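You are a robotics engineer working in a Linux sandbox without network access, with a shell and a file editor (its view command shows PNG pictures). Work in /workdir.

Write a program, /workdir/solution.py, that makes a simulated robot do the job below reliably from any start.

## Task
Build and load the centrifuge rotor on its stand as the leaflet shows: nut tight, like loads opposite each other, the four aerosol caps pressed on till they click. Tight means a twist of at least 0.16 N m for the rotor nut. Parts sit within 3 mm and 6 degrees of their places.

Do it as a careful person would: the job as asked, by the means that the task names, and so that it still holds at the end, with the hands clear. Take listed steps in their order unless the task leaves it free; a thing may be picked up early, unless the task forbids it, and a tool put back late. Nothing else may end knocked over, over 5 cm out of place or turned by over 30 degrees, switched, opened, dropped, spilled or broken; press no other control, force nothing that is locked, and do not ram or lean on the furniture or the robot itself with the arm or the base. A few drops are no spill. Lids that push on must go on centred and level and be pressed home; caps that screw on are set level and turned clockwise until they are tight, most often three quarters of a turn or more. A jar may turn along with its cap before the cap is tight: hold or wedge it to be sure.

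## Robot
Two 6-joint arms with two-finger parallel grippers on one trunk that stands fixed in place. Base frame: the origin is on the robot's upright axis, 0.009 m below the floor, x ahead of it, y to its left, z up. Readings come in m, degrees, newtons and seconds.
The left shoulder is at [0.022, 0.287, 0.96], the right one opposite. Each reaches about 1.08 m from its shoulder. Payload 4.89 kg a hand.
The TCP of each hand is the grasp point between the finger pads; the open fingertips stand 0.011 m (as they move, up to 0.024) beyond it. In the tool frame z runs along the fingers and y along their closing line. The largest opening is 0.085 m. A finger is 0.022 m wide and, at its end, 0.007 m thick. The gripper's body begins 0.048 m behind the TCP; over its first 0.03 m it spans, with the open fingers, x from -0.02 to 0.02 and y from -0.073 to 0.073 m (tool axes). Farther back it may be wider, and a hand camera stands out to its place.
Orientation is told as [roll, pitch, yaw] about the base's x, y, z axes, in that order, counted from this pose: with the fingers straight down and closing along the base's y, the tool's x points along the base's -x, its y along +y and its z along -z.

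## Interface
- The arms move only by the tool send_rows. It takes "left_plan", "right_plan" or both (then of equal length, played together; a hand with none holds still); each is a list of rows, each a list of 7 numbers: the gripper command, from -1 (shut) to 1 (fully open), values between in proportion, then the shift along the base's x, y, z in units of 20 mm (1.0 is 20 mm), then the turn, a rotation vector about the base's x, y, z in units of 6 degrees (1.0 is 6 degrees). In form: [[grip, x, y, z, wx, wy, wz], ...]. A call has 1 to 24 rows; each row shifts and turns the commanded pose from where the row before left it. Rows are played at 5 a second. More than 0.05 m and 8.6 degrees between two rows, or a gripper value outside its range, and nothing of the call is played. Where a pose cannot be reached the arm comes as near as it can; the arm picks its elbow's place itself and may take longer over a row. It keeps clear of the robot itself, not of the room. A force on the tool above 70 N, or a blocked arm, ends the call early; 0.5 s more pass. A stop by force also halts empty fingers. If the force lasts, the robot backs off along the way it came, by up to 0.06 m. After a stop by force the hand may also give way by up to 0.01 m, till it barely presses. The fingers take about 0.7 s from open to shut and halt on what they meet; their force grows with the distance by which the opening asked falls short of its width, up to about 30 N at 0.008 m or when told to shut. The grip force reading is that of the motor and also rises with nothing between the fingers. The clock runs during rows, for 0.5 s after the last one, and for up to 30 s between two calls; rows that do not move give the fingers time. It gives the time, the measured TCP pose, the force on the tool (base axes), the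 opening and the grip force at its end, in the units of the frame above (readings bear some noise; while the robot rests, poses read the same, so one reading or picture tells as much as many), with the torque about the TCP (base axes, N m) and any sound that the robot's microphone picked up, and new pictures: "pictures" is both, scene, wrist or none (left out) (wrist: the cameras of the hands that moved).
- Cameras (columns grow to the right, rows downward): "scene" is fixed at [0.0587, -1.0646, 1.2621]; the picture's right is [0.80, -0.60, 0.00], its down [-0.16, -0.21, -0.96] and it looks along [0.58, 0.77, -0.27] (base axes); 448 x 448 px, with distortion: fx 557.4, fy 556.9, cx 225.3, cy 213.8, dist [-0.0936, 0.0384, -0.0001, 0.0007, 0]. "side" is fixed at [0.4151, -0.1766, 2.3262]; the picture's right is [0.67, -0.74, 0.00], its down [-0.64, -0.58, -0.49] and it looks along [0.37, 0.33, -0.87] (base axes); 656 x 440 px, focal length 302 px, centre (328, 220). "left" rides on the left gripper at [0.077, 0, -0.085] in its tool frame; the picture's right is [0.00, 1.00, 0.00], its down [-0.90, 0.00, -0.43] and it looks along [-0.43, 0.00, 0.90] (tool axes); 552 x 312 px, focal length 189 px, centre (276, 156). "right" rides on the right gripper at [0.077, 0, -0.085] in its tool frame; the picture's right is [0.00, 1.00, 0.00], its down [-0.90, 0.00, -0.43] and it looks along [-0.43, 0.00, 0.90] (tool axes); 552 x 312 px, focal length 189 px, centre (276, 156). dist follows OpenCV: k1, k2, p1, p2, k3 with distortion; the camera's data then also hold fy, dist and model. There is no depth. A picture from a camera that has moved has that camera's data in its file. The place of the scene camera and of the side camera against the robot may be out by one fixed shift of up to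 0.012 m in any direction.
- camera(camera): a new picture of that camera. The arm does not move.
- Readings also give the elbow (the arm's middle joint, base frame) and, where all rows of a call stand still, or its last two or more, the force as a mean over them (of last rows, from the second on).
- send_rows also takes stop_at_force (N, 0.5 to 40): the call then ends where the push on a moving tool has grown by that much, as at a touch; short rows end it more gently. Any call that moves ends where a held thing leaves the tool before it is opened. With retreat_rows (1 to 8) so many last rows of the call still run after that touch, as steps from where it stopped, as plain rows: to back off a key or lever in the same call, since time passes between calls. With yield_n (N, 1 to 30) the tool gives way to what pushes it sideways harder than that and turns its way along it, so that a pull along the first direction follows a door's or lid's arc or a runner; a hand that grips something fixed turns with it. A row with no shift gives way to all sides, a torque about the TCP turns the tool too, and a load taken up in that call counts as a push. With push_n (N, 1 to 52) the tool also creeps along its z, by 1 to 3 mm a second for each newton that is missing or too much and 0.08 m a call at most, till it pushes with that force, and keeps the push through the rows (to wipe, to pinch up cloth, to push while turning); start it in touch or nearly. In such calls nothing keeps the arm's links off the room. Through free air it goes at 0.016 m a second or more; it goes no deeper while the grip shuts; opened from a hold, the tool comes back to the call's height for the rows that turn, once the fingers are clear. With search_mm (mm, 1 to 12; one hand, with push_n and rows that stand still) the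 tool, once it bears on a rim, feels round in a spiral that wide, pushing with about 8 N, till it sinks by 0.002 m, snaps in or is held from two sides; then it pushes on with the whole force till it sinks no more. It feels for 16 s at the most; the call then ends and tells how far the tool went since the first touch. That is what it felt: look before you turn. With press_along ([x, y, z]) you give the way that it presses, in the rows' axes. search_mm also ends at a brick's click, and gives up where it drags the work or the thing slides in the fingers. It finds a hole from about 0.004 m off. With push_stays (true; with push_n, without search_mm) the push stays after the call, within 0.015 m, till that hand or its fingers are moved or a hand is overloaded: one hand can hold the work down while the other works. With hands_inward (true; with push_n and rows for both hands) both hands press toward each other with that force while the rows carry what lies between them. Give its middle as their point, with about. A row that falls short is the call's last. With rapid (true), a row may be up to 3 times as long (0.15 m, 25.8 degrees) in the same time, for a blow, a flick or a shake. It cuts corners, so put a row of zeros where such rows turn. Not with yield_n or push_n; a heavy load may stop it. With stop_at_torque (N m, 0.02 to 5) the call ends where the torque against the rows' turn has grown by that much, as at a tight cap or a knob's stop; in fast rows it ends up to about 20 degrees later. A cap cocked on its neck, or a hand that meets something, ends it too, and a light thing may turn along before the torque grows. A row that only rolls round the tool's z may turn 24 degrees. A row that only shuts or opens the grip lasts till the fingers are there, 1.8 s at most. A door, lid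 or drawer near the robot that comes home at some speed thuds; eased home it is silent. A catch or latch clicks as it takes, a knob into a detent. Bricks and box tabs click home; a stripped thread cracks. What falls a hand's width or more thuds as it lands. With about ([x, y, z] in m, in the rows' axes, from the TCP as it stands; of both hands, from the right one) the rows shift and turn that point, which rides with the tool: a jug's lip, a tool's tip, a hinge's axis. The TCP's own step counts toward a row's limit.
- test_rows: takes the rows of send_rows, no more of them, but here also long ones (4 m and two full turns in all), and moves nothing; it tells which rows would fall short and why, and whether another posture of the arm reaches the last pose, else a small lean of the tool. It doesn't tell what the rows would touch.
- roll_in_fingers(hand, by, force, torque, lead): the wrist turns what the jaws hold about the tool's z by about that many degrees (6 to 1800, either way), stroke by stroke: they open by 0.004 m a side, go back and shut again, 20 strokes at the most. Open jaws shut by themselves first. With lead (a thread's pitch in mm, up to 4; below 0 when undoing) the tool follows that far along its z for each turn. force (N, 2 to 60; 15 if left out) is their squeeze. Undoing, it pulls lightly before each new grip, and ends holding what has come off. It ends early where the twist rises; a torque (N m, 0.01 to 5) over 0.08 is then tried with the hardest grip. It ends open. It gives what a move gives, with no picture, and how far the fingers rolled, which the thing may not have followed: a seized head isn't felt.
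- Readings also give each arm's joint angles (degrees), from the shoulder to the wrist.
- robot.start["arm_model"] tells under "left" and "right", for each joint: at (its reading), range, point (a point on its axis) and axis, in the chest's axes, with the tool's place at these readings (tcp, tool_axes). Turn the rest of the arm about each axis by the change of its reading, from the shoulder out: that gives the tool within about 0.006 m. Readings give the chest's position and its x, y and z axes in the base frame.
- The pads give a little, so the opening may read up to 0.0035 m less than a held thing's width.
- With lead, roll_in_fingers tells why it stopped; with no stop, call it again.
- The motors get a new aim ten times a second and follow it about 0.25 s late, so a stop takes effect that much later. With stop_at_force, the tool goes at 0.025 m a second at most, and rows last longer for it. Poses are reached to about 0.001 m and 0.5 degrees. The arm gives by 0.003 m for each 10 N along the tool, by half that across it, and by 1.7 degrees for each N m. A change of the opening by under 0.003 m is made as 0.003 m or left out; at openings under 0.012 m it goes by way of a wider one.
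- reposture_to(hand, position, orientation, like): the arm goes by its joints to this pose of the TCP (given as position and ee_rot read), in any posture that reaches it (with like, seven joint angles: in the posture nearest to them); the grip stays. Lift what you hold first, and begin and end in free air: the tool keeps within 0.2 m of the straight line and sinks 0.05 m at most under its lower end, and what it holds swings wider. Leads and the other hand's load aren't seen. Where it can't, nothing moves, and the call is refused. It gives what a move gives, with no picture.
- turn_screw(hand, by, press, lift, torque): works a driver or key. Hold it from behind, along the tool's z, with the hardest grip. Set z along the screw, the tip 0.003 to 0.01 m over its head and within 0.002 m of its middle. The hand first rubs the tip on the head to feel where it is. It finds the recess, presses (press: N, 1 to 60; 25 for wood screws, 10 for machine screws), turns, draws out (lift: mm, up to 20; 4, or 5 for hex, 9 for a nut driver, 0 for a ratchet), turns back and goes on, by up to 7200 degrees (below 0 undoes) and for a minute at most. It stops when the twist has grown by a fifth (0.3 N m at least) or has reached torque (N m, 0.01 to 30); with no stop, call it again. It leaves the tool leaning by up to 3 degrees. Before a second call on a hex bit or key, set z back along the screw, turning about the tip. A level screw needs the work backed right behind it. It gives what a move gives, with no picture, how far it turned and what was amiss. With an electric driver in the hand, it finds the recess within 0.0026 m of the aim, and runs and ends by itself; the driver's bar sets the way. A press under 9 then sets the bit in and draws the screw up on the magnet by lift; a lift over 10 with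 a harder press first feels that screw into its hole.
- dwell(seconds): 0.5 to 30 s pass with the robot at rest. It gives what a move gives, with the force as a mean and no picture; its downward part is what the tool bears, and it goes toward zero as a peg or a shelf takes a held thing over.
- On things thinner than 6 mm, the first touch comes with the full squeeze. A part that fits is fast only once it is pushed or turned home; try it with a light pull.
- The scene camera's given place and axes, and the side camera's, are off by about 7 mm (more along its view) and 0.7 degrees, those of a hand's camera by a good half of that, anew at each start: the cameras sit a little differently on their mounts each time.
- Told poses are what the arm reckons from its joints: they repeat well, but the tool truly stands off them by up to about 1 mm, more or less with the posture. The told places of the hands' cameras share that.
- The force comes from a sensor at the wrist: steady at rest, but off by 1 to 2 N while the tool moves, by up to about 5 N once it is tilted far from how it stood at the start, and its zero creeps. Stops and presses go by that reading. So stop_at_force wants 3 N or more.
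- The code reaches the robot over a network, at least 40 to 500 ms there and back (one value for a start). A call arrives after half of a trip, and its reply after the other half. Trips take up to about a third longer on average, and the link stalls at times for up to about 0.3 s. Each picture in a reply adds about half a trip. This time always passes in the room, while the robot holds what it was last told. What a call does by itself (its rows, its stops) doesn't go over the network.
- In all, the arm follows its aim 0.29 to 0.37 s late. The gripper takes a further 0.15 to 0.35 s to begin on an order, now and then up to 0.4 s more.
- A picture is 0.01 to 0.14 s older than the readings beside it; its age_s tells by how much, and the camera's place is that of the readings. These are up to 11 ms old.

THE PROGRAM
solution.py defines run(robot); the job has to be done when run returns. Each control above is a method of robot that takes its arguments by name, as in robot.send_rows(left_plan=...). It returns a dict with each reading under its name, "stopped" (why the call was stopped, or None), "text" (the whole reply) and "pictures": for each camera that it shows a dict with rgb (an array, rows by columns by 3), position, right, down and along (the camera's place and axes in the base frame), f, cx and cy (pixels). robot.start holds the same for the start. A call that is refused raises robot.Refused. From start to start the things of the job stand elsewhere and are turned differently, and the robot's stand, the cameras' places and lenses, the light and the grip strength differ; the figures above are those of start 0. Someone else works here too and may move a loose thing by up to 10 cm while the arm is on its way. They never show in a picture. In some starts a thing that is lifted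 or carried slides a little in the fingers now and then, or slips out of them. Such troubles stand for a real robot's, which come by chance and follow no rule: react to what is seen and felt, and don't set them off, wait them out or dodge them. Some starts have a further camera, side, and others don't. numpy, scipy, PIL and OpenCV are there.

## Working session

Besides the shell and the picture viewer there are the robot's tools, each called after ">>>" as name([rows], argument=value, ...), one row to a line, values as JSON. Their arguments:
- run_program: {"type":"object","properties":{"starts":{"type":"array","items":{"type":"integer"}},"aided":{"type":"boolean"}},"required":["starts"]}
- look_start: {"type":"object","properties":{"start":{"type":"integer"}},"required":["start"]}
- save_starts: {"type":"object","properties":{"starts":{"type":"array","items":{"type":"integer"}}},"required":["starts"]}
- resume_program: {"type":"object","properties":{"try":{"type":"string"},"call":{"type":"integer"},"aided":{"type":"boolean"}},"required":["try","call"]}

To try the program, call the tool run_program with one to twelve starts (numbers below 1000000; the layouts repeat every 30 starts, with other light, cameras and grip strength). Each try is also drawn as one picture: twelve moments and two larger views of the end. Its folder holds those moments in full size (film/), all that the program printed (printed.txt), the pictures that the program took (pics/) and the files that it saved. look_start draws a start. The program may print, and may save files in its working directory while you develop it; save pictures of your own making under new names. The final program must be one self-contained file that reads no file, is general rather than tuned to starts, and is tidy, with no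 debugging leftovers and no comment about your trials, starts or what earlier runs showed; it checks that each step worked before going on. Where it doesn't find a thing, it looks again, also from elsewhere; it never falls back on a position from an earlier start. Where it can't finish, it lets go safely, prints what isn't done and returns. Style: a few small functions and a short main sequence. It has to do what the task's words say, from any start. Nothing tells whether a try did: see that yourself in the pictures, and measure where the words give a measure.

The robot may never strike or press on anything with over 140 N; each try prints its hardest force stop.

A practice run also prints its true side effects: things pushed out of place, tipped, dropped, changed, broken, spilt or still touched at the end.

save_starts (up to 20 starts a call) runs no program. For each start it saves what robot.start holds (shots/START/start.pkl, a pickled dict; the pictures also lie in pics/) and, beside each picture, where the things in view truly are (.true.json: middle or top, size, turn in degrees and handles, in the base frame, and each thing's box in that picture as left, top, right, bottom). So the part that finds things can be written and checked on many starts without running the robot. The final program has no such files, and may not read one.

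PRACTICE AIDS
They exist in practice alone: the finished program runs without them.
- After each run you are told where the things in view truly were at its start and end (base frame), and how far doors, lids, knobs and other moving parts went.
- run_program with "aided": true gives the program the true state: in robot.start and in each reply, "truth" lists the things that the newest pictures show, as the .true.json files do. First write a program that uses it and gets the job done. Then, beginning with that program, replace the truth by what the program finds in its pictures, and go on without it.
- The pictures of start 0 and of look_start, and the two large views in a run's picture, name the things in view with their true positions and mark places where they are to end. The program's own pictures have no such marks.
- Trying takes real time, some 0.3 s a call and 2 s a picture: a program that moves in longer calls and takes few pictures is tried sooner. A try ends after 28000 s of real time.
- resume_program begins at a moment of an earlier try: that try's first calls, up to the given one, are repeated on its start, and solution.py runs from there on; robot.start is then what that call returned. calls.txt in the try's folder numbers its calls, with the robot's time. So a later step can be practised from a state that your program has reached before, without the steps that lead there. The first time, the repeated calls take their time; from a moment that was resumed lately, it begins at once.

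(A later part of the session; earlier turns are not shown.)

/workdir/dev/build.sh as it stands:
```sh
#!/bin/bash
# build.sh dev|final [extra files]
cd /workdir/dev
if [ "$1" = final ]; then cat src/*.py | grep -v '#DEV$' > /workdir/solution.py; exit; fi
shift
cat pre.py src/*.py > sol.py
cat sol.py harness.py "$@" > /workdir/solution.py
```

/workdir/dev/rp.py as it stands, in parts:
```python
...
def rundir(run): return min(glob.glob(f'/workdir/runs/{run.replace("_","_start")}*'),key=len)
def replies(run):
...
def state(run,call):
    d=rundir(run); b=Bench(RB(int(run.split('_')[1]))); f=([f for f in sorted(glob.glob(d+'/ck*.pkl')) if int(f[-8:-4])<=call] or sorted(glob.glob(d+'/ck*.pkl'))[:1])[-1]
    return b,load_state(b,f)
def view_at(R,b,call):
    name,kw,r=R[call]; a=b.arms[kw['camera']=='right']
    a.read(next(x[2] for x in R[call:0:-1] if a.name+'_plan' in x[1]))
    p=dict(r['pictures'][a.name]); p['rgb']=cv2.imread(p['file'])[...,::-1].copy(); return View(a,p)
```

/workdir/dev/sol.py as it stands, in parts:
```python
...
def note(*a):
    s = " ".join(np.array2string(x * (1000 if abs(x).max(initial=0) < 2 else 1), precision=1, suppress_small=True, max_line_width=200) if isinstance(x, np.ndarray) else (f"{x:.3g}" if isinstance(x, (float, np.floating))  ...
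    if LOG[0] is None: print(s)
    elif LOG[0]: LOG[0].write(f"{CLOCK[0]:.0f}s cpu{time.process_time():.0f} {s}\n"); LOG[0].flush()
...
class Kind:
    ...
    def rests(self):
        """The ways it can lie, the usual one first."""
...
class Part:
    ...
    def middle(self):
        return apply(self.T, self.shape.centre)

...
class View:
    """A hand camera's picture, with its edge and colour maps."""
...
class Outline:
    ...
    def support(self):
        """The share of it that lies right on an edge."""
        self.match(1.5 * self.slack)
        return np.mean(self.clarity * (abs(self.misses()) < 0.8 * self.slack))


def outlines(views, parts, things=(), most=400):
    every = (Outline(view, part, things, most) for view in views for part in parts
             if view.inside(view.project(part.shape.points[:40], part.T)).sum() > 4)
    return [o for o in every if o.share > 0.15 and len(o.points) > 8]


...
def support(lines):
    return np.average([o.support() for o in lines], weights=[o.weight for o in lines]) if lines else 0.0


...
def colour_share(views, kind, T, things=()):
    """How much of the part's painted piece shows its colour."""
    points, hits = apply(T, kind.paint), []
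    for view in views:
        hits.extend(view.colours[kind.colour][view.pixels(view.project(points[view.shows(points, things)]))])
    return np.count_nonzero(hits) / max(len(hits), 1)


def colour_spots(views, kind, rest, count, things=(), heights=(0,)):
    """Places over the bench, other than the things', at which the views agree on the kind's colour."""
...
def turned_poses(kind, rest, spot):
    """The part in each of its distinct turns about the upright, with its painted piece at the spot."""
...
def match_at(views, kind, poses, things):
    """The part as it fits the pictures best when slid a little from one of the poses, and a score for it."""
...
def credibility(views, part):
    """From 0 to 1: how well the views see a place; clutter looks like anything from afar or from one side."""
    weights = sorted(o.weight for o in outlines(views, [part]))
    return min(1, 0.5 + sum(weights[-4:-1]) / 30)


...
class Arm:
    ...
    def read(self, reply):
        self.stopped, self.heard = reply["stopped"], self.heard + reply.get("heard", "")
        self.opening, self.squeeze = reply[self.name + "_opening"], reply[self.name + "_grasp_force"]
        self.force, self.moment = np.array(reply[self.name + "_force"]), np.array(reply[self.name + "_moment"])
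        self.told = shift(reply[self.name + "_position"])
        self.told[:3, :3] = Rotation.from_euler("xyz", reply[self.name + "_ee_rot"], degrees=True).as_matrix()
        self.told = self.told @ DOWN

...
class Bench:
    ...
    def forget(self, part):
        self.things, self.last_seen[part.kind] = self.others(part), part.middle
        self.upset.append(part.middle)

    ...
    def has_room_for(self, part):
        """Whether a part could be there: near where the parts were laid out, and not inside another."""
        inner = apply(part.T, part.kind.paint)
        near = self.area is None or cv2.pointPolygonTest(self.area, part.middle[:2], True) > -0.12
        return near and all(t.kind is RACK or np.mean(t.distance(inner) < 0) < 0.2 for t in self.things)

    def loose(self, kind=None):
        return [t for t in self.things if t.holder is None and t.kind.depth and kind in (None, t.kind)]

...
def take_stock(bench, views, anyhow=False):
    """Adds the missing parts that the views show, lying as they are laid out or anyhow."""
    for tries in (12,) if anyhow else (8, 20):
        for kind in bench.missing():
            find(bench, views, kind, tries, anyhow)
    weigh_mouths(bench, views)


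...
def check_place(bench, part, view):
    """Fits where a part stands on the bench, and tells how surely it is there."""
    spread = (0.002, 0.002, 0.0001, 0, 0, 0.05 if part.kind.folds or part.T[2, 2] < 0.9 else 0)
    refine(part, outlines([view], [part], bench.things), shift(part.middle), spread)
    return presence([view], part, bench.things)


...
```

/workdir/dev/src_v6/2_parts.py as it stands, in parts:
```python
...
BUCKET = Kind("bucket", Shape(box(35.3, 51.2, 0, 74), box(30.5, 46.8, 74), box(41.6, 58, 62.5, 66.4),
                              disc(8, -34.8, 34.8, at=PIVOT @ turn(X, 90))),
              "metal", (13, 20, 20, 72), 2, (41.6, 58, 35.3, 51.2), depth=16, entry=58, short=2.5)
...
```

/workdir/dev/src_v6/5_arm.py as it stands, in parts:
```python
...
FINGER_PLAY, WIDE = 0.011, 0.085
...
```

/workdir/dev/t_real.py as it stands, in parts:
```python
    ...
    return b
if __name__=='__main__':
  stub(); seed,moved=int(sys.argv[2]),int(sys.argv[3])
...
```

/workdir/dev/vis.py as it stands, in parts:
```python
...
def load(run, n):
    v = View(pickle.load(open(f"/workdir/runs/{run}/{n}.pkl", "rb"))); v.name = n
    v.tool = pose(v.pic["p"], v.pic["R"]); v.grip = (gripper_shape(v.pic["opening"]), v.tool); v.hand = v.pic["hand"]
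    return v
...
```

View /tmp/a.png

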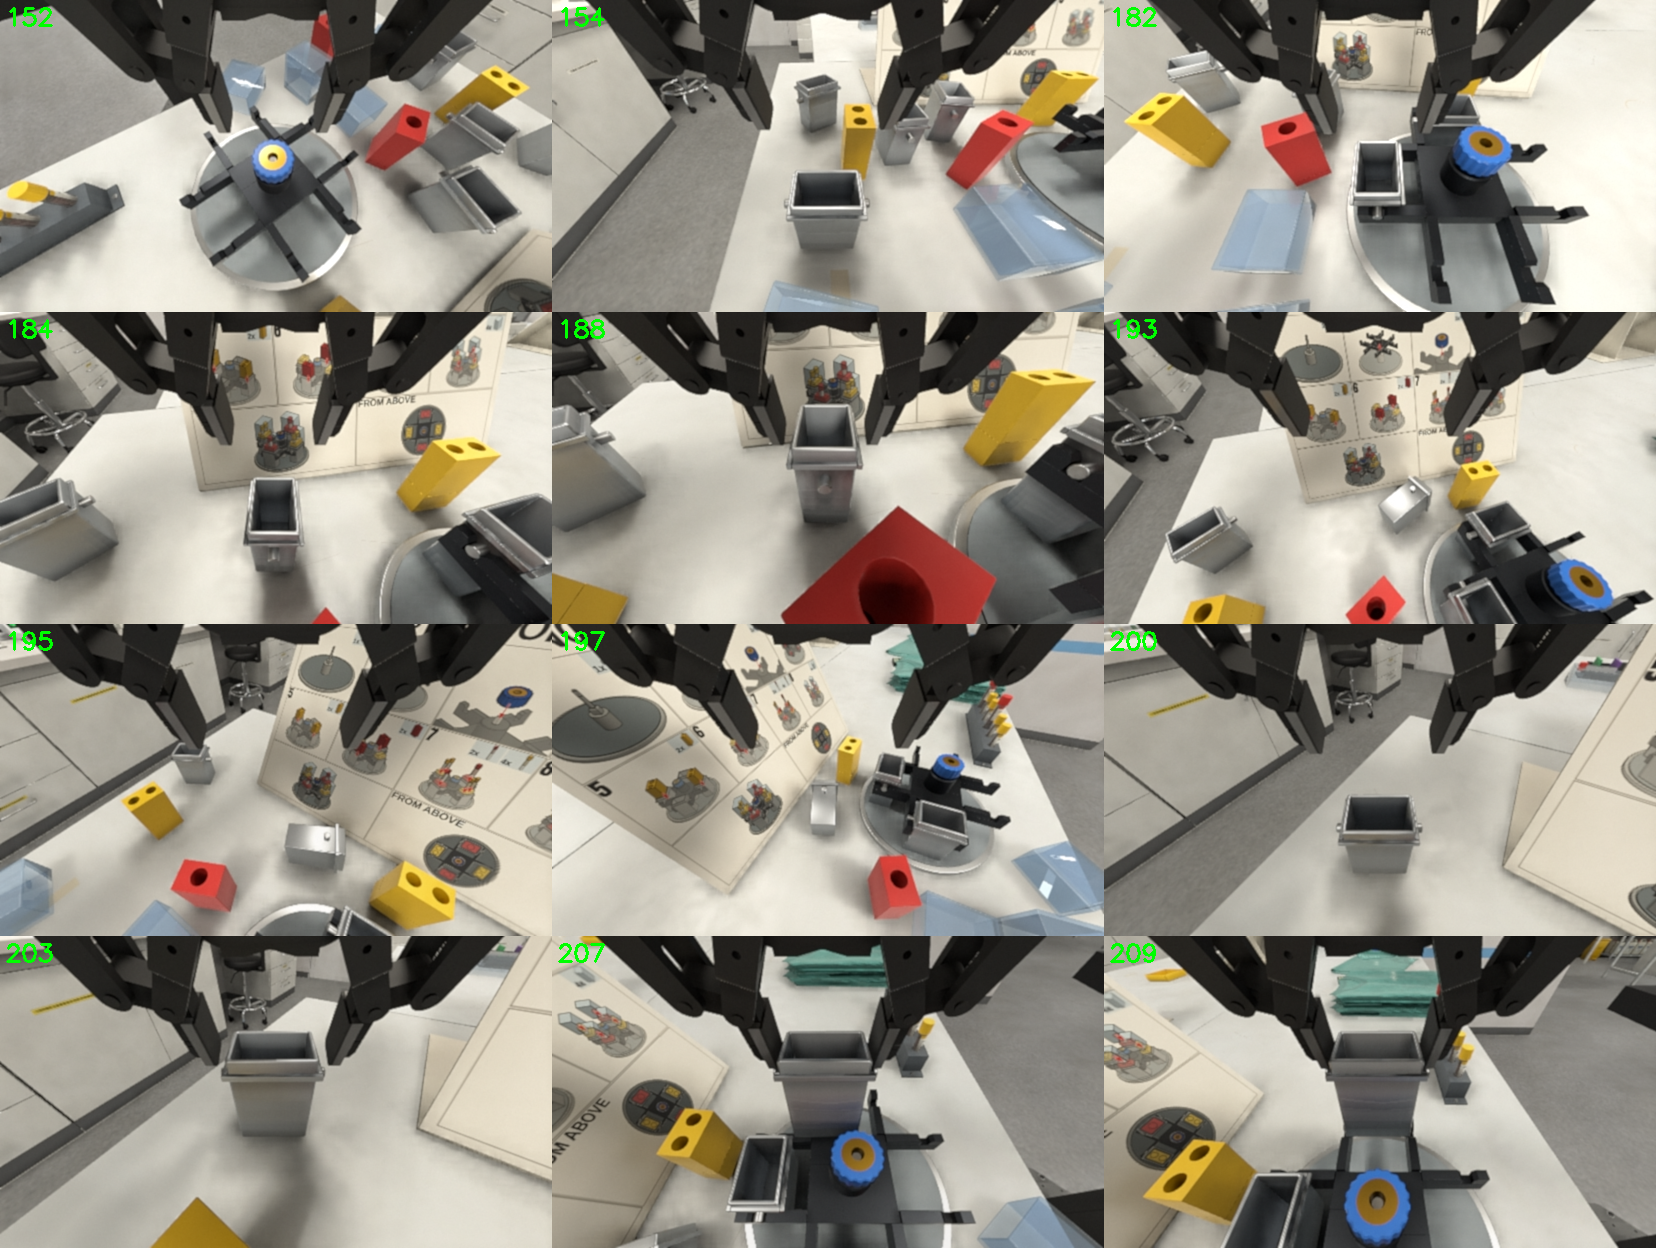

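View /tmp/b.png

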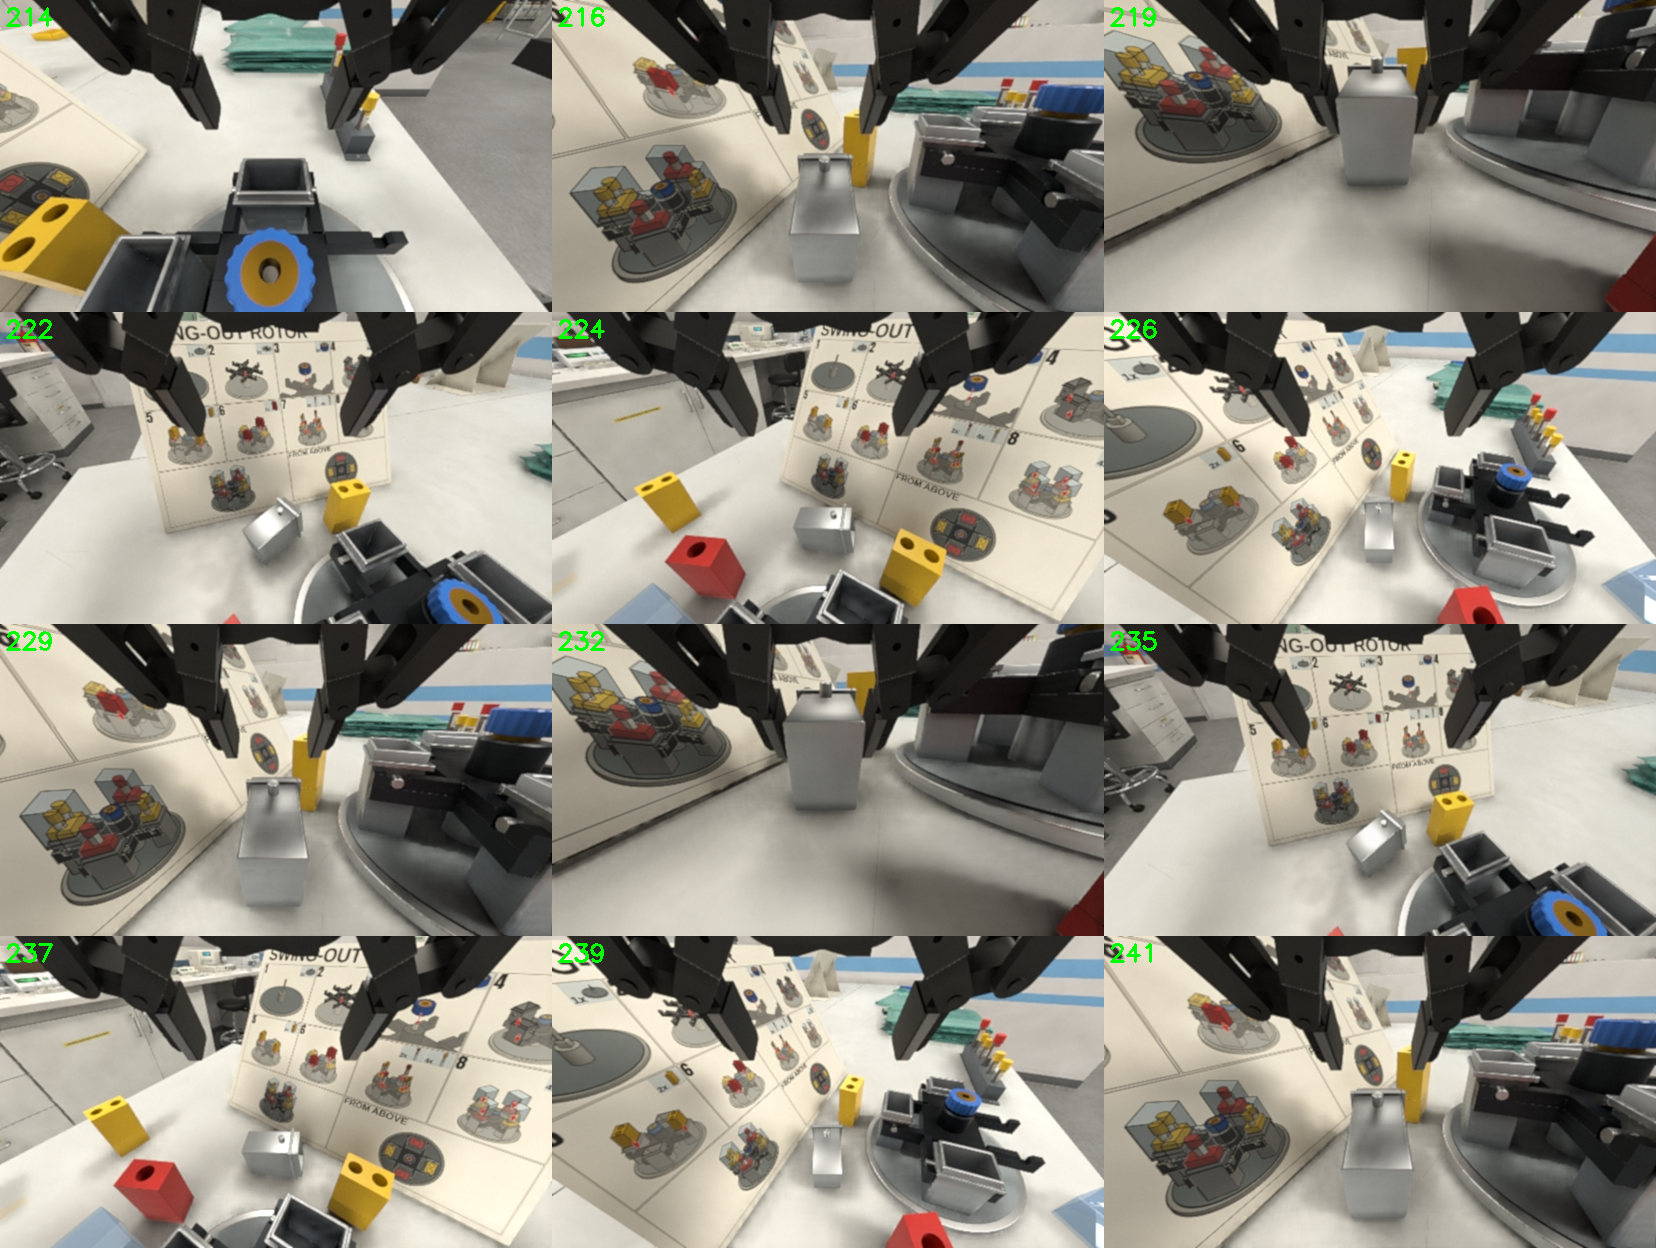

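```bash
cd /workdir/dev && ./build.sh dev && cat tr.sh l.sh && cat harness.py && cat rp.py
```

```text
#!/bin/bash
# tr.sh 016 : trouble summary
for r in /workdir/runs/$1_*; do echo "${r##*start} $(tail -1 $r/log.txt | cut -d' ' -f1,2) $(head -c 90 $r/printed.txt):" $(awk '/ plan /{k=$4" "$5; sub(/ [0-9.]+$/,"",k)} /TROUBLE/{t=$1; $1=$2=$3=$4=""; if ($0!=last || $0 ~ /slipped/) print t,"["k"]",$0";"; last=$0}' $r/log.txt | sed 's/the part slipped out of the fingers/SLIP/; s/a part is no longer where it was/moved/; s/the part is no longer between the fingers/gone/'); done
#!/bin/bash
# l.sh run from_time to_time [grep] [width]
awk -v a=$2 -v b=$3 '{t=$1+0} t>=a && t<=b' /workdir/runs/${1/_/_start}/log.txt | cut -d' ' -f1,3- | grep -E "${4:-.}" | sed -E "s/ +/ /g; s/, /,/g; s/'press_along': \[0,0,-1\]//; s/'stop_at_force'/saf/; s/\((left|right) hand\)//; s/ M \[[^]]*\]//; s/'push_n': ([0-9]+\.?[0-9]?)[0-9]*/push \1/; s/np.float64//g" | cut -c1-${5:-150}


class Logged:
    SKIP = ("left joints allow", "right joints allow", "time", "left_", "right_", "chest", "stopped")
    def __init__(s, robot): s._r = robot; s.start = robot.start; s.Refused = robot.Refused; s.seen = set()
    def __getattr__(s, name):
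        def call(**kw):
            CALLS[0] += 1
            r = getattr(s._r, name)(**kw); CLOCK[0] = r.get("time", CLOCK[0])
            rec = dict(r); rec["pictures"] = {k: {a: b for a, b in p.items() if a != "rgb"} for k, p in r.get("pictures", {}).items()}
            with open("replies.pkl", "ab") as f: pickle.dump((name, kw, rec), f)
            if name != "camera":
                h = "left" if "left_plan" in kw or kw.get("hand") == "left" else "right"
                rows = kw.get(h + "_plan", []); opts = {k: v for k, v in kw.items() if not k.endswith("_plan")}
                extra = [l for l in r["text"].split("\n") if l.strip() and not l.startswith(s.SKIP) and (l not in s.seen or "so far" not in l)]
                s.seen.update(extra)
                note(f"  #{CALLS[0]} {h[0]}{len(rows)}", opts or "", np.array(r[h + "_position"]), r[h + "_ee_rot"], "F", r[h + "_force"], "M", r[h + "_moment"], "o", r[h + "_opening"], r[h + "_grasp_force"], "STOP " + r["stopped"].split(";")[0][11:].replace("the force on the tool changed by as much as was asked", "touch") if r["stopped"] else "", *extra)
            if os.path.exists("/workdir/dev/ABORT"): raise SystemExit("aborted")
            return r
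        return call


SEATS = []
_survey, _list_seats, _fetch, _install, _level, _recover = survey, list_seats, fetch_early, install, level_buckets, recover
def survey(bench):
    SEATS[:] = restore(bench) or []
    if not SEATS: _survey(bench)
def list_seats(bench):
    SEATS[:] = SEATS or _list_seats(bench)
    return SEATS
def again(bench):
    if getattr(bench, "ckname", "") == "recover":
        bench.ckname = ""; raise Trouble("resumed")
def fetch_early(bench, seats):
    if seats[0] not in bench.things: again(bench); checkpoint(bench, seats, "fetch"); _fetch(bench, seats)
def install(bench, seat):
    if seat in bench.things and (seat.fast or seat.kind not in (NUT, CAP)): return
    again(bench); checkpoint(bench, SEATS, seat.kind.name); _install(bench, seat)
def level_buckets(bench):
    again(bench); checkpoint(bench, SEATS, "level"); _level(bench)
def recover(bench):
    if SEATS: checkpoint(bench, SEATS, "recover")
    _recover(bench)
_run = run
def run(robot):
    import traceback
    LOG[0] = open("log.txt", "w"); CLOCK[0] = robot.start["time"]
    try: _run(Logged(robot))
    except BaseException:
        note(traceback.format_exc()); print(traceback.format_exc()[-300:])
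    import resource
    note("END maxrss", resource.getrusage(resource.RUSAGE_SELF).ru_maxrss // 1024)
from t_find import *
import os
def rundir(run): return min(glob.glob(f'/workdir/runs/{run.replace("_","_start")}*'),key=len)
def replies(run):
    out=[None]; d=rundir(run); f=open(d+'/replies.pkl','rb')
    pics=iter([p for p in sorted(glob.glob(d+'/pics/*.png'),key=lambda p:int(os.path.basename(p).split('_')[0])) if not os.path.basename(p).startswith('000')])
    while True:
        try: out.append(pickle.load(f))
        except EOFError: break
    ps=[p for r in out[1:] for p in r[2]['pictures'].values()]; pics=list(pics)
    for p,n in zip(ps,pics[max(0,len(pics)-len(ps)):]): p['file']=n
    import re
    log=open(d+'/log.txt').read()
    if 'restoring' in log: out[1:1]=[('',{},{})]*int(re.search(r'checkpoint call (\d+)',log)[1])
    return out
class RB:
    def __init__(s,k): s.start=pickle.load(open(f'/workdir/shots/{k%30}/start.pkl','rb'))
def state(run,call):
    d=rundir(run); b=Bench(RB(int(run.split('_')[1]))); f=([f for f in sorted(glob.glob(d+'/ck*.pkl')) if int(f[-8:-4])<=call] or sorted(glob.glob(d+'/ck*.pkl'))[:1])[-1]
    return b,load_state(b,f)
def view_at(R,b,call):
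    name,kw,r=R[call]; a=b.arms[kw['camera']=='right']
    a.read(next(x[2] for x in R[call:0:-1] if a.name+'_plan' in x[1]))
    p=dict(r['pictures'][a.name]); p['rgb']=cv2.imread(p['file'])[...,::-1].copy(); return View(a,p)
```

>>> run_program(starts=[115,119], aided=false)

```text
start 115: the program ran to its end; ended at 1066 s after 512 calls; force stops 0; side effects: none; picture: runs/026_start115/film.png
truly, at the start (base frame, m): rotor stand middle [0.834, -0.002, 0.786], turned -91.0 degrees; rotor cross middle [0.873, -0.268, 0.754], turned -25.0 degrees; rotor bucket middle [0.97, 0.152, 0.768], turned -104.0 degrees; yellow tube adapter middle [0.979, -0.033, 0.773], turned -5.0 degrees; short yellow sample tube middle [0.714, -0.2, 0.777], turned -91.0 degrees; short yellow sample tube middle [0.713, -0.238, 0.777], turned -91.0 degrees; rotor bucket middle [0.928, 0.238, 0.768], turned -90.0 degrees; red tube adapter middle [0.876, 0.157, 0.773], turned -153.0 degrees; long red sample tube middle [0.712, -0.276, 0.79], turned -91.0 degrees; rotor bucket middle [1.011, 0.338, 0.768], turned 29.0 degrees; yellow tube adapter middle [0.903, 0.3, 0.773], turned 83.0 degrees; short yellow sample tube middle [0.712, -0.314, 0.777], turned -91.0 degrees; short yellow sample tube middle [0.711, -0.352, 0.777], turned -91.0 degrees; rotor bucket middle [0.822, 0.341, 0.768], turned -5.0 degrees; red tube adapter middle [0.689, 0.208, 0.773], turned -94.0 degrees; long red sample tube middle [0.711, -0.39, 0.79], turned -91.0 degrees
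truly, at the end (base frame, m): rotor stand middle [0.833, -0.002, 0.786], turned -91.0 degrees; rotor cross middle [0.833, -0.002, 0.804], turned 0.0 degrees; rotor bucket middle [0.833, -0.074, 0.782], turned -90.0 degrees; yellow tube adapter middle [0.832, -0.075, 0.791], turned 90.0 degrees; short yellow sample tube middle [0.842, 0.069, 0.823], turned -46.0 degrees; short yellow sample tube middle [0.82, 0.068, 0.823], turned -91.0 degrees; rotor bucket middle [0.832, 0.07, 0.782], turned -90.0 degrees; red tube adapter middle [0.76, -0.002, 0.791], turned -180.0 degrees; long red sample tube middle [0.904, 0.0, 0.817], turned -75.0 degrees; rotor bucket middle [0.761, -0.003, 0.782], turned 0.0 degrees; yellow tube adapter middle [0.831, 0.069, 0.791], turned 90.0 degrees; short yellow sample tube middle [0.843, -0.076, 0.823], turned -15.0 degrees; short yellow sample tube middle [0.82, -0.076, 0.823], turned 1.0 degrees; rotor bucket middle [0.904, -0.001, 0.782], turned 0.0 degrees; red tube adapter middle [0.904, 0.0, 0.791], turned -180.0 degrees; long red sample tube middle [0.76, -0.002, 0.817], turned -67.0 degrees
Done.

start 119: the program ran to its end; ended at 1099 s after 502 calls; force stops 0; side effects: none; picture: runs/026_start119/film.png
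truly, at the start (base frame, m): rotor stand middle [0.856, 0.017, 0.801], turned -87.0 degrees; rotor cross middle [0.874, -0.293, 0.769], turned -69.0 degrees; rotor bucket middle [1.027, 0.019, 0.783], turned -176.0 degrees; yellow tube adapter middle [0.705, -0.024, 0.788], turned -104.0 degrees; short yellow sample tube middle [0.717, -0.176, 0.792], turned -89.0 degrees; short yellow sample tube middle [0.717, -0.214, 0.792], turned -89.0 degrees; rotor bucket middle [0.936, 0.177, 0.783], turned -82.0 degrees; red tube adapter middle [0.676, 0.047, 0.788], turned -152.0 degrees; long red sample tube middle [0.718, -0.252, 0.805], turned -89.0 degrees; rotor bucket middle [0.815, 0.34, 0.783], turned 179.0 degrees; yellow tube adapter middle [0.946, 0.332, 0.788], turned -38.0 degrees; short yellow sample tube middle [0.719, -0.29, 0.792], turned -89.0 degrees; short yellow sample tube middle [0.719, -0.328, 0.792], turned -89.0 degrees; rotor bucket middle [1.007, 0.407, 0.783], turned 110.0 degrees; red tube adapter middle [0.694, 0.125, 0.788], turned -26.0 degrees; long red sample tube middle [0.72, -0.366, 0.805], turned -89.0 degrees
truly, at the end (base frame, m): rotor stand middle [0.856, 0.017, 0.801], turned -87.0 degrees; rotor cross middle [0.856, 0.017, 0.819], turned -89.0 degrees; rotor bucket middle [0.854, 0.09, 0.797], turned 91.0 degrees; yellow tube adapter middle [0.858, -0.055, 0.806], turned -89.0 degrees; short yellow sample tube middle [0.846, -0.055, 0.838], turned -103.0 degrees; short yellow sample tube middle [0.869, -0.055, 0.838], turned -131.0 degrees; rotor bucket middle [0.858, -0.055, 0.797], turned -89.0 degrees; red tube adapter middle [0.927, 0.02, 0.806], turned -179.0 degrees; long red sample tube middle [0.927, 0.02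, 0.832], turned -58.0 degrees; rotor bucket middle [0.928, 0.02, 0.797], turned -179.0 degrees; yellow tube adapter middle [0.854, 0.089, 0.806], turned -89.0 degrees; short yellow sample tube middle [0.865, 0.088, 0.838], turned 4.0 degrees; short yellow sample tube middle [0.841, 0.088, 0.838], turned -13.0 degrees; rotor bucket middle [0.783, 0.017, 0.797], turned 1.0 degrees; red tube adapter middle [0.784, 0.017, 0.806], turned 2.0 degrees; long red sample tube middle [0.786, 0.016, 0.832], turned -71.0 degrees
Done.
```

```bash
cd /workdir/runs/025_start119 && grep camera calls.txt | awk '{printf "%s@%d ", $1,$2}' | cut -c1-2500; echo; ls pics | grep png | sed 's/.png//' | sort -n | tr '\n' ' ' | sed 's/_left/l/g; s/_right/r/g' | cut -c1-900; echo; cat pics/003_left.json; /workdir/dev/tr.sh 026; /workdir/dev/l.sh 026_119 0 420 "twist|stroke|tight|lowered|eased|plan|drive" 130 | awk 'NR<14 || NR%3==0'
```

```text
3@5 5@8 7@11 9@14 11@16 13@20 15@22 18@30 20@33 22@37 24@39 26@42 28@45 30@47 33@63 35@67 37@69 39@75 42@78 45@86 49@93 52@102 55@105 58@112 60@114 64@124 66@129 69@133 72@140 74@142 78@149 132@344 134@349 137@353 140@359 142@361 147@374 149@376 152@380 155@387 157@388 161@398 163@402 166@406 172@416 174@419 176@423 178@429 181@433 184@438 186@439 190@449 192@454 195@458 201@468 203@470 205@473 207@506 209@507 211@509 213@512 215@514 217@516 219@518 222@555 224@557 226@558 228@561 230@563 232@565 234@567 237@604 239@607 241@610 243@613 245@616 247@619 249@621 252@660 254@663 256@666 258@669 260@671 262@675 264@677 266@710 268@712 271@716 273@718 275@722 278@761 280@762 282@764 284@766 286@769 288@770 290@773 293@809 295@811 297@812 299@815 301@817 303@819 305@822 308@858 310@862 312@865 314@867 316@870 318@874 320@876 323@914 325@917 327@920 329@923 331@926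 333@929 335@931 337@964 339@967 342@971 344@973 346@977 349@1011 351@1013 353@1015 355@1017 357@1019 359@1021 361@1023 364@1060 366@1061 368@1063 370@1066 372@1068 374@1070 376@1072 379@1109 381@1112 383@1115 385@1118 387@1121 389@1124 391@1126 394@1165 396@1168 398@1171 400@1173 402@1176 404@1180 406@1182 408@1215 410@1217 413@1221 415@1223 417@1227 420@1263 422@1265 424@1267 426@1270 428@1272 430@1274 432@1276 435@1312 437@1314 439@1316 441@1318 443@1321 445@1323 447@1325 450@1362 452@1366 454@1369 456@1371 458@1374 460@1378 462@1381 465@1421 467@1425 469@1428 471@1431 473@1433 475@1437 477@1439 479@1472 481@1475 484@1478 486@1481 488@1485 491@1523 493@1525 495@1527 497@1529 499@1532 501@1533 503@1536 506@1572 508@1574 510@1576 512@1578 514@1580 516@1582 518@1585 521@1622 523@1625 525@1629 527@1631 529@1634 531@1638 533@1640 536@1679 538@1683 540@1686 542@1688 544@1691 546@1695 548@1697 550@1729 552@1732 555@1736 557@1738 559@1742 562@1774 564@1776 566@1777 568@1780 570@1782 572@1785 574@1787 577@1823 579@1825 581@1827 583@1829 585@1832 587@1834 589@1836 592@1873 594@1876 596@1880 598@1884 600@1887 602@1890 604@1893 607@1932 609@1935 611@1939 613@1942 615@1944 617@1948 619@1950 621@1983 623@1985 626@1989 628@1992 630@1995 633@2034 635@2036 637@2037 639@2040 641@2042 643@2044 645@2046 648@2083 650@2085 652@2087 654@2090 656@2092 658@2094 660@2096 663@2133 665@2136 667@2139 669@2142 671@2145 673@2148 675@2150 678@2189 680@2192 682@2195 684@2198 686@2201 688@2204 690@2206 692@2239 694@2242 697@2245 699@2248 701@2252 704@2288 706@2290 708@2293 710@2295 712@2298 714@2300 716@2303 719@2339 721@2341 723@2343

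000l 000r 000_scene 000_side 004l 006l 009l 011l 014l 016l 019l 023r 026r 028r 031r 033r 036r 038r 042l 045l 047l 050l 053l 057l 062l 066r 070r 074r 076r 081r 084r 087r 091r 093r 098r 165l 167l 170l 174l 176l 181l 183l 187l 190l 192l 196l 199l 202l 208l 210l 212l 215l 218l 221l 223l 227l 230l 233l 239l 241l 243l 246l 248l 250l 252l 254l 256l 258l 262r 264r 266r 268r 270r 272r 274r 278l 280l 282l 284l 286l 288l 290l 294r 296r 298r 300r 302r 304r 306r 309r 311r 314r 316r 318r 322l 324l 326l 328l 330l 332l 334l 338r 340r 342r 344r 346r 348r 350r 354l 356l 358l 360l 362l 364l 366l 370r 372r 374r 376r 378r 380r 382r 385r 387r 390r 392r 394r 397l 399l 401l 404l 406l 408l 410l 413r 415r 417r 419r 421r 423r 426r 429l 431l 433l 435l 437l 439l 441l 445r 447r 449r 451r 453r 455r 457r 459r 461r 464r 467r 469r 472l 474l 476l 478l 480l 482l 484l 488r 490r 492r 494r 496r 498r 500r 503l 505l 507l 509l 5

115 1066s cpu62 Done.: 456s [yellow adapter] SLIP; 507s [yellow adapter] SLIP;
119 1098s cpu56 Done.: 788s [cap] SLIP;
69s [1] drive [856.2 16.9 0. ] 2.54
69s plan aside bucket 8.84 left (58,40,-14) [1026.3 18.8 0. ] [815. 175. 0.] False
81s plan aside bucket 3.77 left (59,0,0) [1027.1 19.2 -0. ] [815. 175. 0.] False
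90s lowered [ 0.5 -0.6 0.5] [-0.2,-0.3,0.1]
92s plan cross 3.47 right (35,10,0) [ 873.6 -293.7 0. ] [856.2 16.9 50. ] True
123s lowered [0.5 0.1 8.3] [-0.1,0.1,-0.0]
125s eased [ 0.3 0.1 -0.3] [0.0,-0.2,-0.0]
130s plan nut 3.6 right (33,10,0) [ 664.3 -346.4 0. ] [856.2 17.2 103.5] True
153s lowered [ 0.3 0.2 -0.4] [-0.1,-0.2,-0.3]
156s stroke 42 left 336
182s twist False 328 0.00636 -0.04 [ 300. 1600. 600.]
207s twist False 328 0.00522 -0.04 [ 1. 2.8 -0.1]
230s twist False 328 0.00408 -0.03 [2.3 3.3 0.8]
279s twist False 328 0.00181 -0.06 [1.5 2.6 0.5]
336s twist True 7.5 2.95e-05 0.3 [-800. 200. 100.]
348s plan bucket 4.1 left (58,20,0) [814.4 340. 0. ] [927.9 20. 16.1] True
396s lowered [ 0.8 -0.1 -0.8] [-0.1,-0.2,0.1]cat: pics/003_left.json: No such file or directory
```

View /workdir/runs/025_start119/film.png

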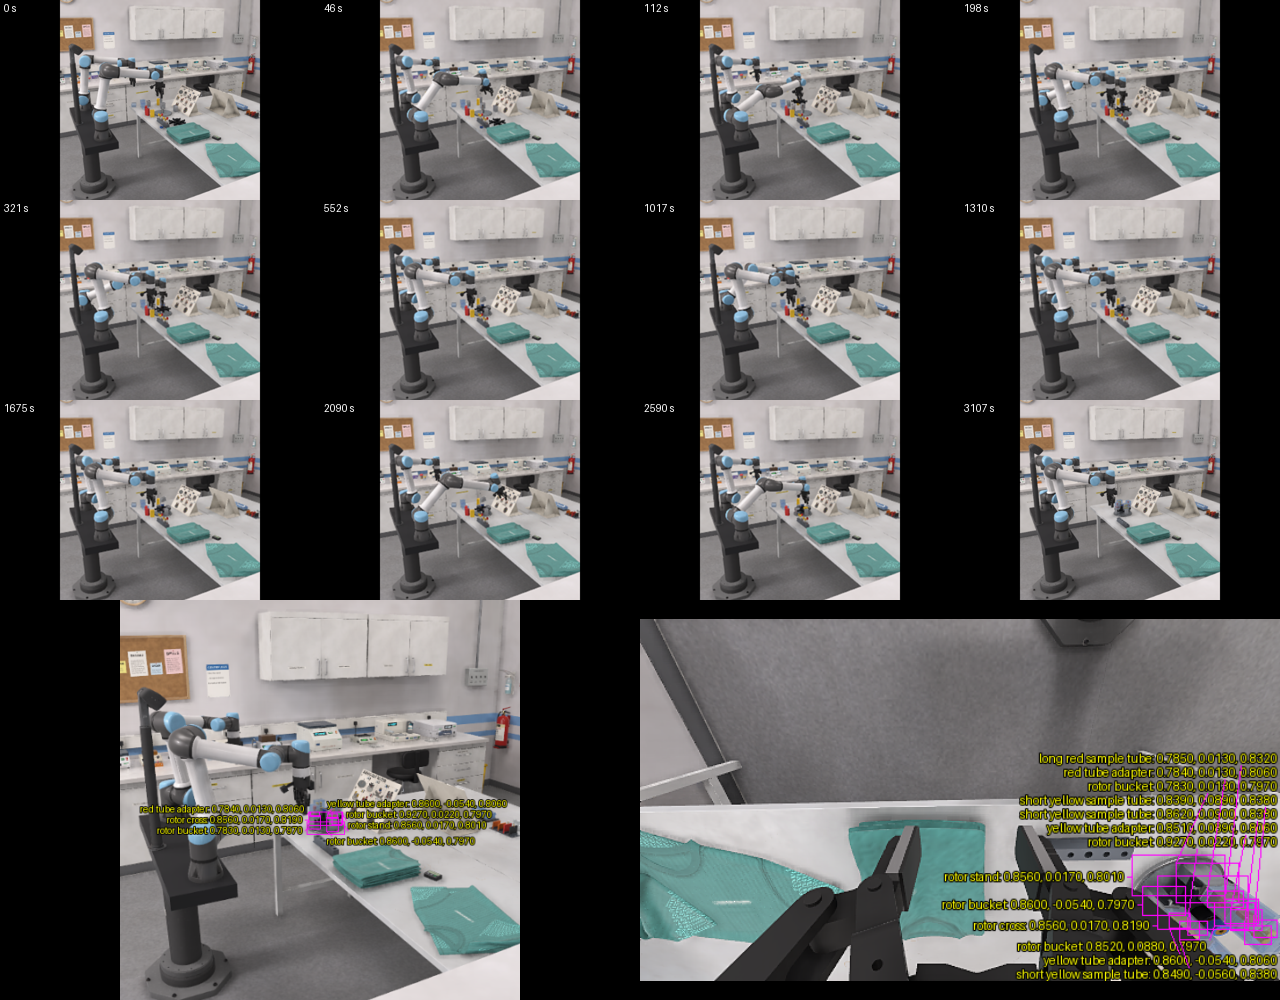

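```bash
cd /workdir/runs/025_start119 && cat pics/004_left.json; cat > /workdir/dev/mont.py <<'EOF'
# mont.py run t0 t1 [step]: montage of hand pictures between robot times
import sys,glob,os,cv2,numpy as np
d=min(glob.glob(f'/workdir/runs/{sys.argv[1].replace("_","_start")}*'),key=len)
ts=[float(l.split()[1]) for l in open(d+'/calls.txt') if 'camera' in l]
ps=[p for p in sorted(glob.glob(d+'/pics/*.png'),key=lambda p:int(os.path.basename(p).split('_')[0])) if not os.path.basename(p).startswith('000')]
sel=[(t,p) for t,p in zip(ts,ps) if float(sys.argv[2])<=t<=float(sys.argv[3])][::int(sys.argv[4]) if len(sys.argv)>4 else 1][:12]
ims=[]
for t,p in sel:
    im=cv2.imread(p)[::-1,::-1].copy(); cv2.putText(im,f'{os.path.basename(p)[:-4]} {t:.0f}s',(5,25),0,.7,(0,255,0),2); ims.append(im)
while len(ims)%3: ims.append(0*ims[0])
cv2.imwrite('/tmp/a.png',np.vstack([np.hstack(ims[i:i+3]) for i in range(0,len(ims),3)]))
EOF
python3 /workdir/dev/mont.py 025_119 425 513; grep camera calls.txt | awk '$2>2330 && $2<2620{printf "%s@%d ", $1,$2}'
```

```text
{"position": [0.7061, 0.3506, 1.1195], "right": [0.0026, 1.0, -0.0014], "down": [0.9623, -0.0021, 0.2718], "along": [0.2718, -0.002, -0.9623], "f": 189.3, "cx": 276.0, "cy": 156.0, "age_s": 0.044}719@2339 721@2341 723@2343 725@2345 727@2348 729@2349 731@2352 734@2389 736@2392 738@2396 740@2400 742@2403 744@2406 746@2408 748@2443 751@2447 757@2460 759@2462 761@2466 763@2482 766@2485 770@2495 774@2502 776@2508 779@2513 783@2524 787@2531 791@2543 794@2547 797@2555 799@2557 803@2567 805@2569 808@2573 811@2578 813@2580 817@2589 820@2600 823@2603 826@2608 828@2609 
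```

View /tmp/a.png

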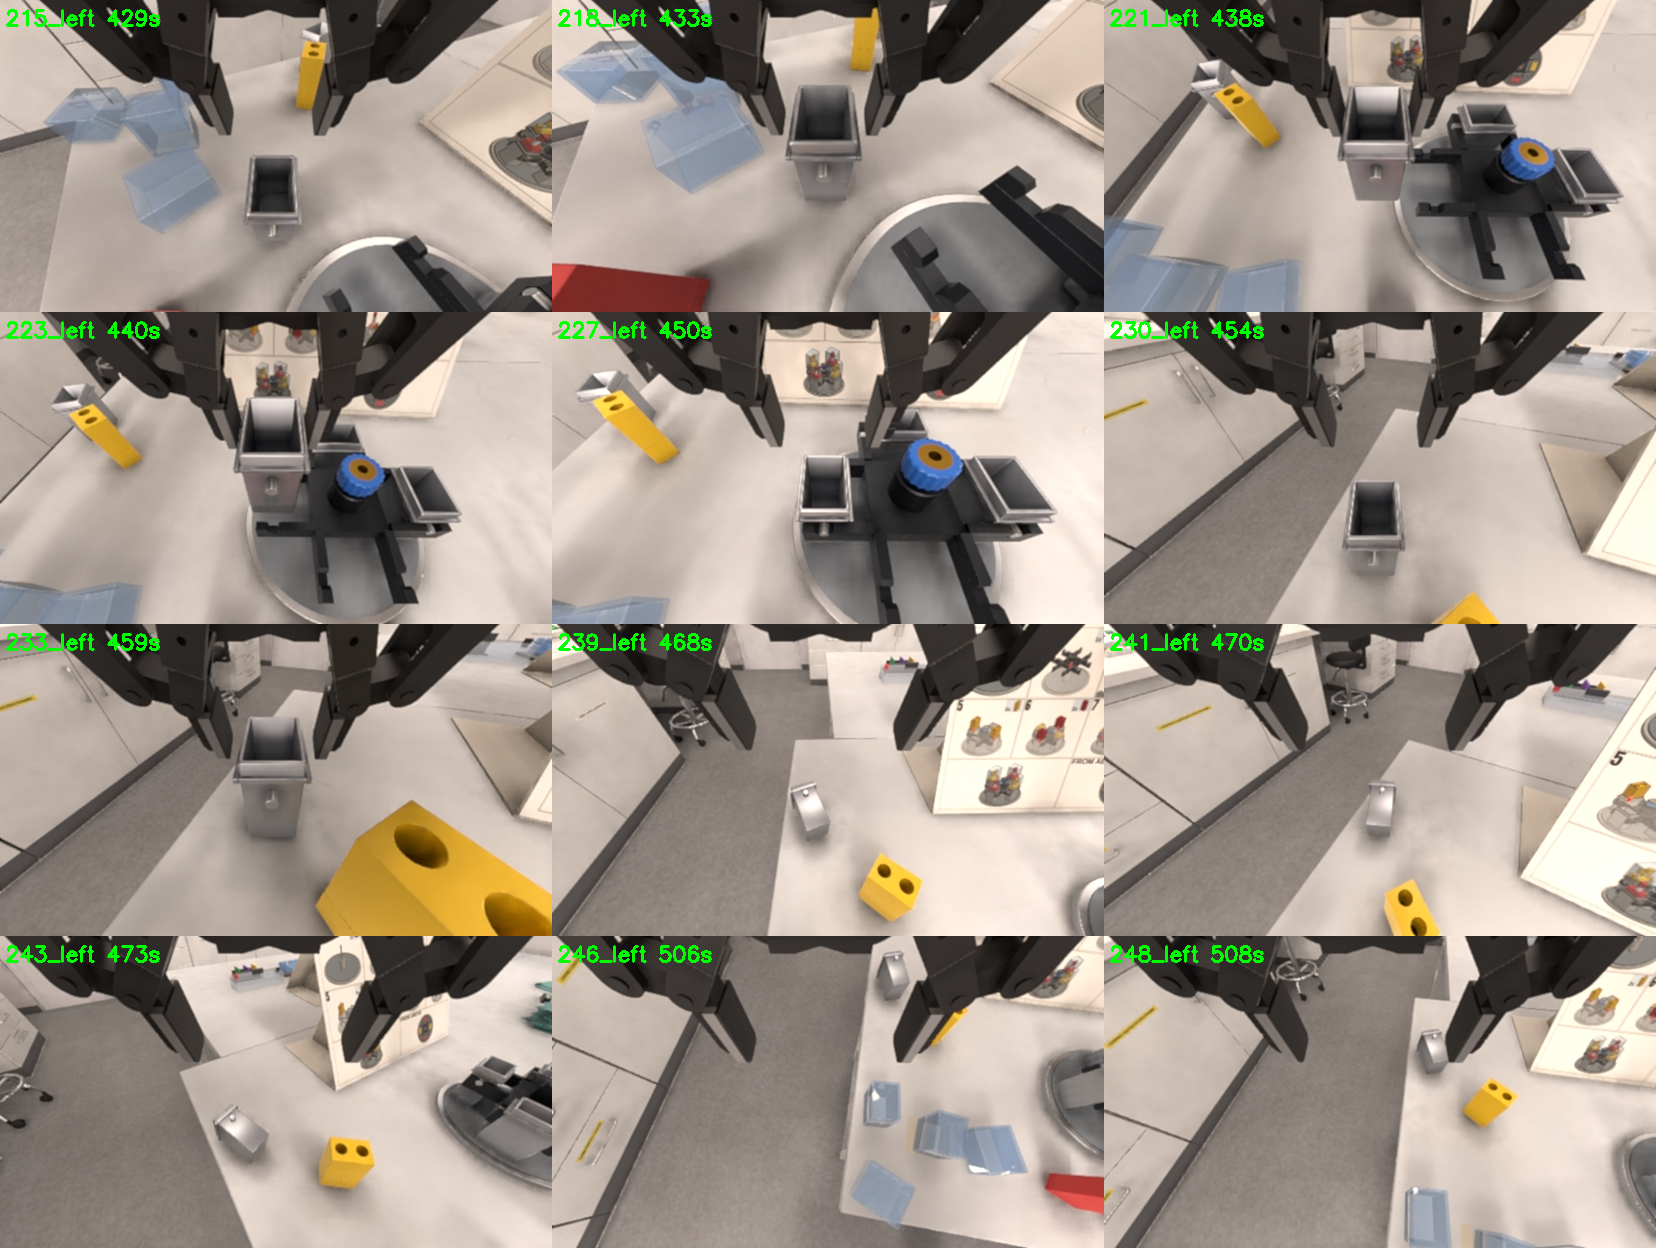

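```bash
cd /workdir/dev && cat > fv.py <<'EOF'
# views from a run of the final build, with the calibration of a dev run on the same start
from rp import *
import json,re
def nominal(R,b):
    c=next(c for c in range(1,60) if R[c][0]=='camera'); v=view_at(R,b,c); return inv(v.tool)@v.told
def fview(run,name,b,N,opening=WIDE):
    f=rundir(run)+'/pics/'+name; p=json.load(open(f+'.json')); p['rgb']=cv2.imread(f+'.png')[...,::-1].copy()
    a=b.arms['right' in name]; a.opening=opening
    v=View(a,p); a.told=v.tool=v.told@inv(N); return v
def ck(run,name,i=0):
    log=open(rundir(run)+'/log.txt').read()
    return [int(c) for c in re.findall(r'checkpoint call (\d+) '+name,log)][i]
def case(dev,i):
    b,seats=state(dev,ck(dev,'bucket',i)); R=replies(dev); return b,seats,nominal(R,b)
def case119():
    b,seats,N=case('026_119',3); p,=b.loose(BUCKET); b.forget(p)
    return b,N,[fview('025_119',f'{n}_left',b,N) for n in (239,241,243)]
def case115():
    b,seats,N=case('026_115',2); p=min(b.loose(BUCKET),key=lambda p:p.middle[1]); b.forget(p)
    return b,N,[fview('025_115',f'{n}_left',b,N) for n in (193,195,197)]
if __name__=='__main__':
    b,N,views=case119(); print(b.last_seen[BUCKET])
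    for rest in BUCKET.rests:
        print([(s[:2]*1000).round().astype(int).tolist() for s in colour_spots(views,BUCKET,rest,40,b.things)])
    s,p=match_at(views,BUCKET,turned_poses(BUCKET,BUCKET.rests[2],np.array([1.05,.43,0])),b.things)
    note(float(s),p.middle,credibility(views,p),b.has_room_for(p),cv2.pointPolygonTest(b.area,p.middle[:2],True),support(outlines(views,[p],b.things)),colour_share(views,BUCKET,p.T))
    b,N,views=case115(); take_stock(b,views,True); p=min(b.loose(BUCKET),key=lambda p:p.middle[1])
    for n in (216,219,229,232):
        v=fview('025_115',f'{n}_left',b,N,0.0463); s=check_place(b,p,v); note(n,float(s),float(support(outlines([v],[p],b.things))),colour_share([v],BUCKET,p.T),p.middle)
EOF
python3 fv.py
```

```text
[1.0082821  0.40718429 0.037     ]
[[1075, 640], [1135, 645], [840, 590], [955, 590], [895, 590], [1100, 485], [1000, 640], [1140, 590], [1155, 485], [945, 640], [985, 480], [1045, 480], [1030, 590], [1175, 655], [1020, 410], [1065, 135], [1090, 585], [925, 475], [1105, 95], [1125, 535], [1065, 535], [1175, 595], [1045, 645], [1005, 535], [985, 590], [1105, 640], [1095, 225], [895, 660], [1150, 200], [850, 530], [930, 535], [1175, 520], [875, 475], [1090, -90], [925, 590], [865, 600], [1130, 475], [955, 480]]
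[[1100, 90], [830, 635], [1130, 490], [1030, 415], [1175, 695], [1095, 695], [940, 645], [1070, 490], [995, 490], [885, 635], [1150, 640], [1000, 640], [1175, 490], [1055, 655], [940, 485], [1135, 550], [965, 695], [1175, 590], [1105, 600], [1075, 550], [1020, 695], [1010, 545], [1080, 110], [960, 590], [1095, 215], [1145, 695], [1040, 595], [850, 545], [885, 485], [1030, 490], [935, 540], [1100, -125], [1175, 535], [1100, 480], [1095, 665], [1120, 70], [1175, 650]]
[[1085, 655], [840, 605], [1145, 660], [1105, 485], [955, 655], [930, 605], [1165, 490], [1015, 655], [985, 485], [985, 605], [1080, 115], [1160, 605], [1045, 485], [1025, 410], [1045, 605], [1105, 600], [875, 605], [1120, 540], [930, 485], [1175, 665], [1060, 540], [1000, 540], [1175, 550], [940, 545], [1120, 70], [1175, 190], [855, 530], [1115, 655], [1055, 660], [1135, 485], [880, 480], [1105, 215], [1075, 485]]
[[835, 615], [1085, 660], [1145, 665], [1110, 485], [950, 660], [890, 615], [1090, 105], [985, 615], [1025, 410], [1170, 485], [995, 485], [1175, 615], [1010, 665], [1055, 485], [1115, 610], [1045, 615], [940, 480], [930, 610], [1110, 545], [1175, 670], [1125, 65], [1165, 545], [1050, 545], [990, 545], [1105, 215], [900, 685], [880, 480], [1070, 140], [1175, 185], [850, 530], [930, 550], [1115, 665], [1055, 665], [1140, 490], [860, 605], [1065, 445], [1015, 610]]
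0.764 [1060.3  423.1   32.2] 1 True -0.0544 0.764 0.889
tumbled bucket [1070.  120.   32.] 0 [1076.2  114.7   30.3]
tumbled bucket [1040.  125.   80.] 0 [1064.5  120.6   65.1]
tumbled bucket [1040.  125.   68.] 0 [1072.8  117.6   55.8]
tumbled bucket [1120.  170.  104.] 0 [1104.5  178.3  110.9]
tumbled bucket [1095.  110.   20.] 0 [1101.7  119.4   41.7]
tumbled bucket [1035.  -55.   80.] 0 [1040.7  -43.6   75.9]
216 0 0 0 [1010.8  338.3   37. ]
219 0 0 0 [1010.8  338.3   37. ]
229 0 0 0 [1010.8  338.3   37. ]
232 0 0 0 [1010.8  338.3   37. ]
```

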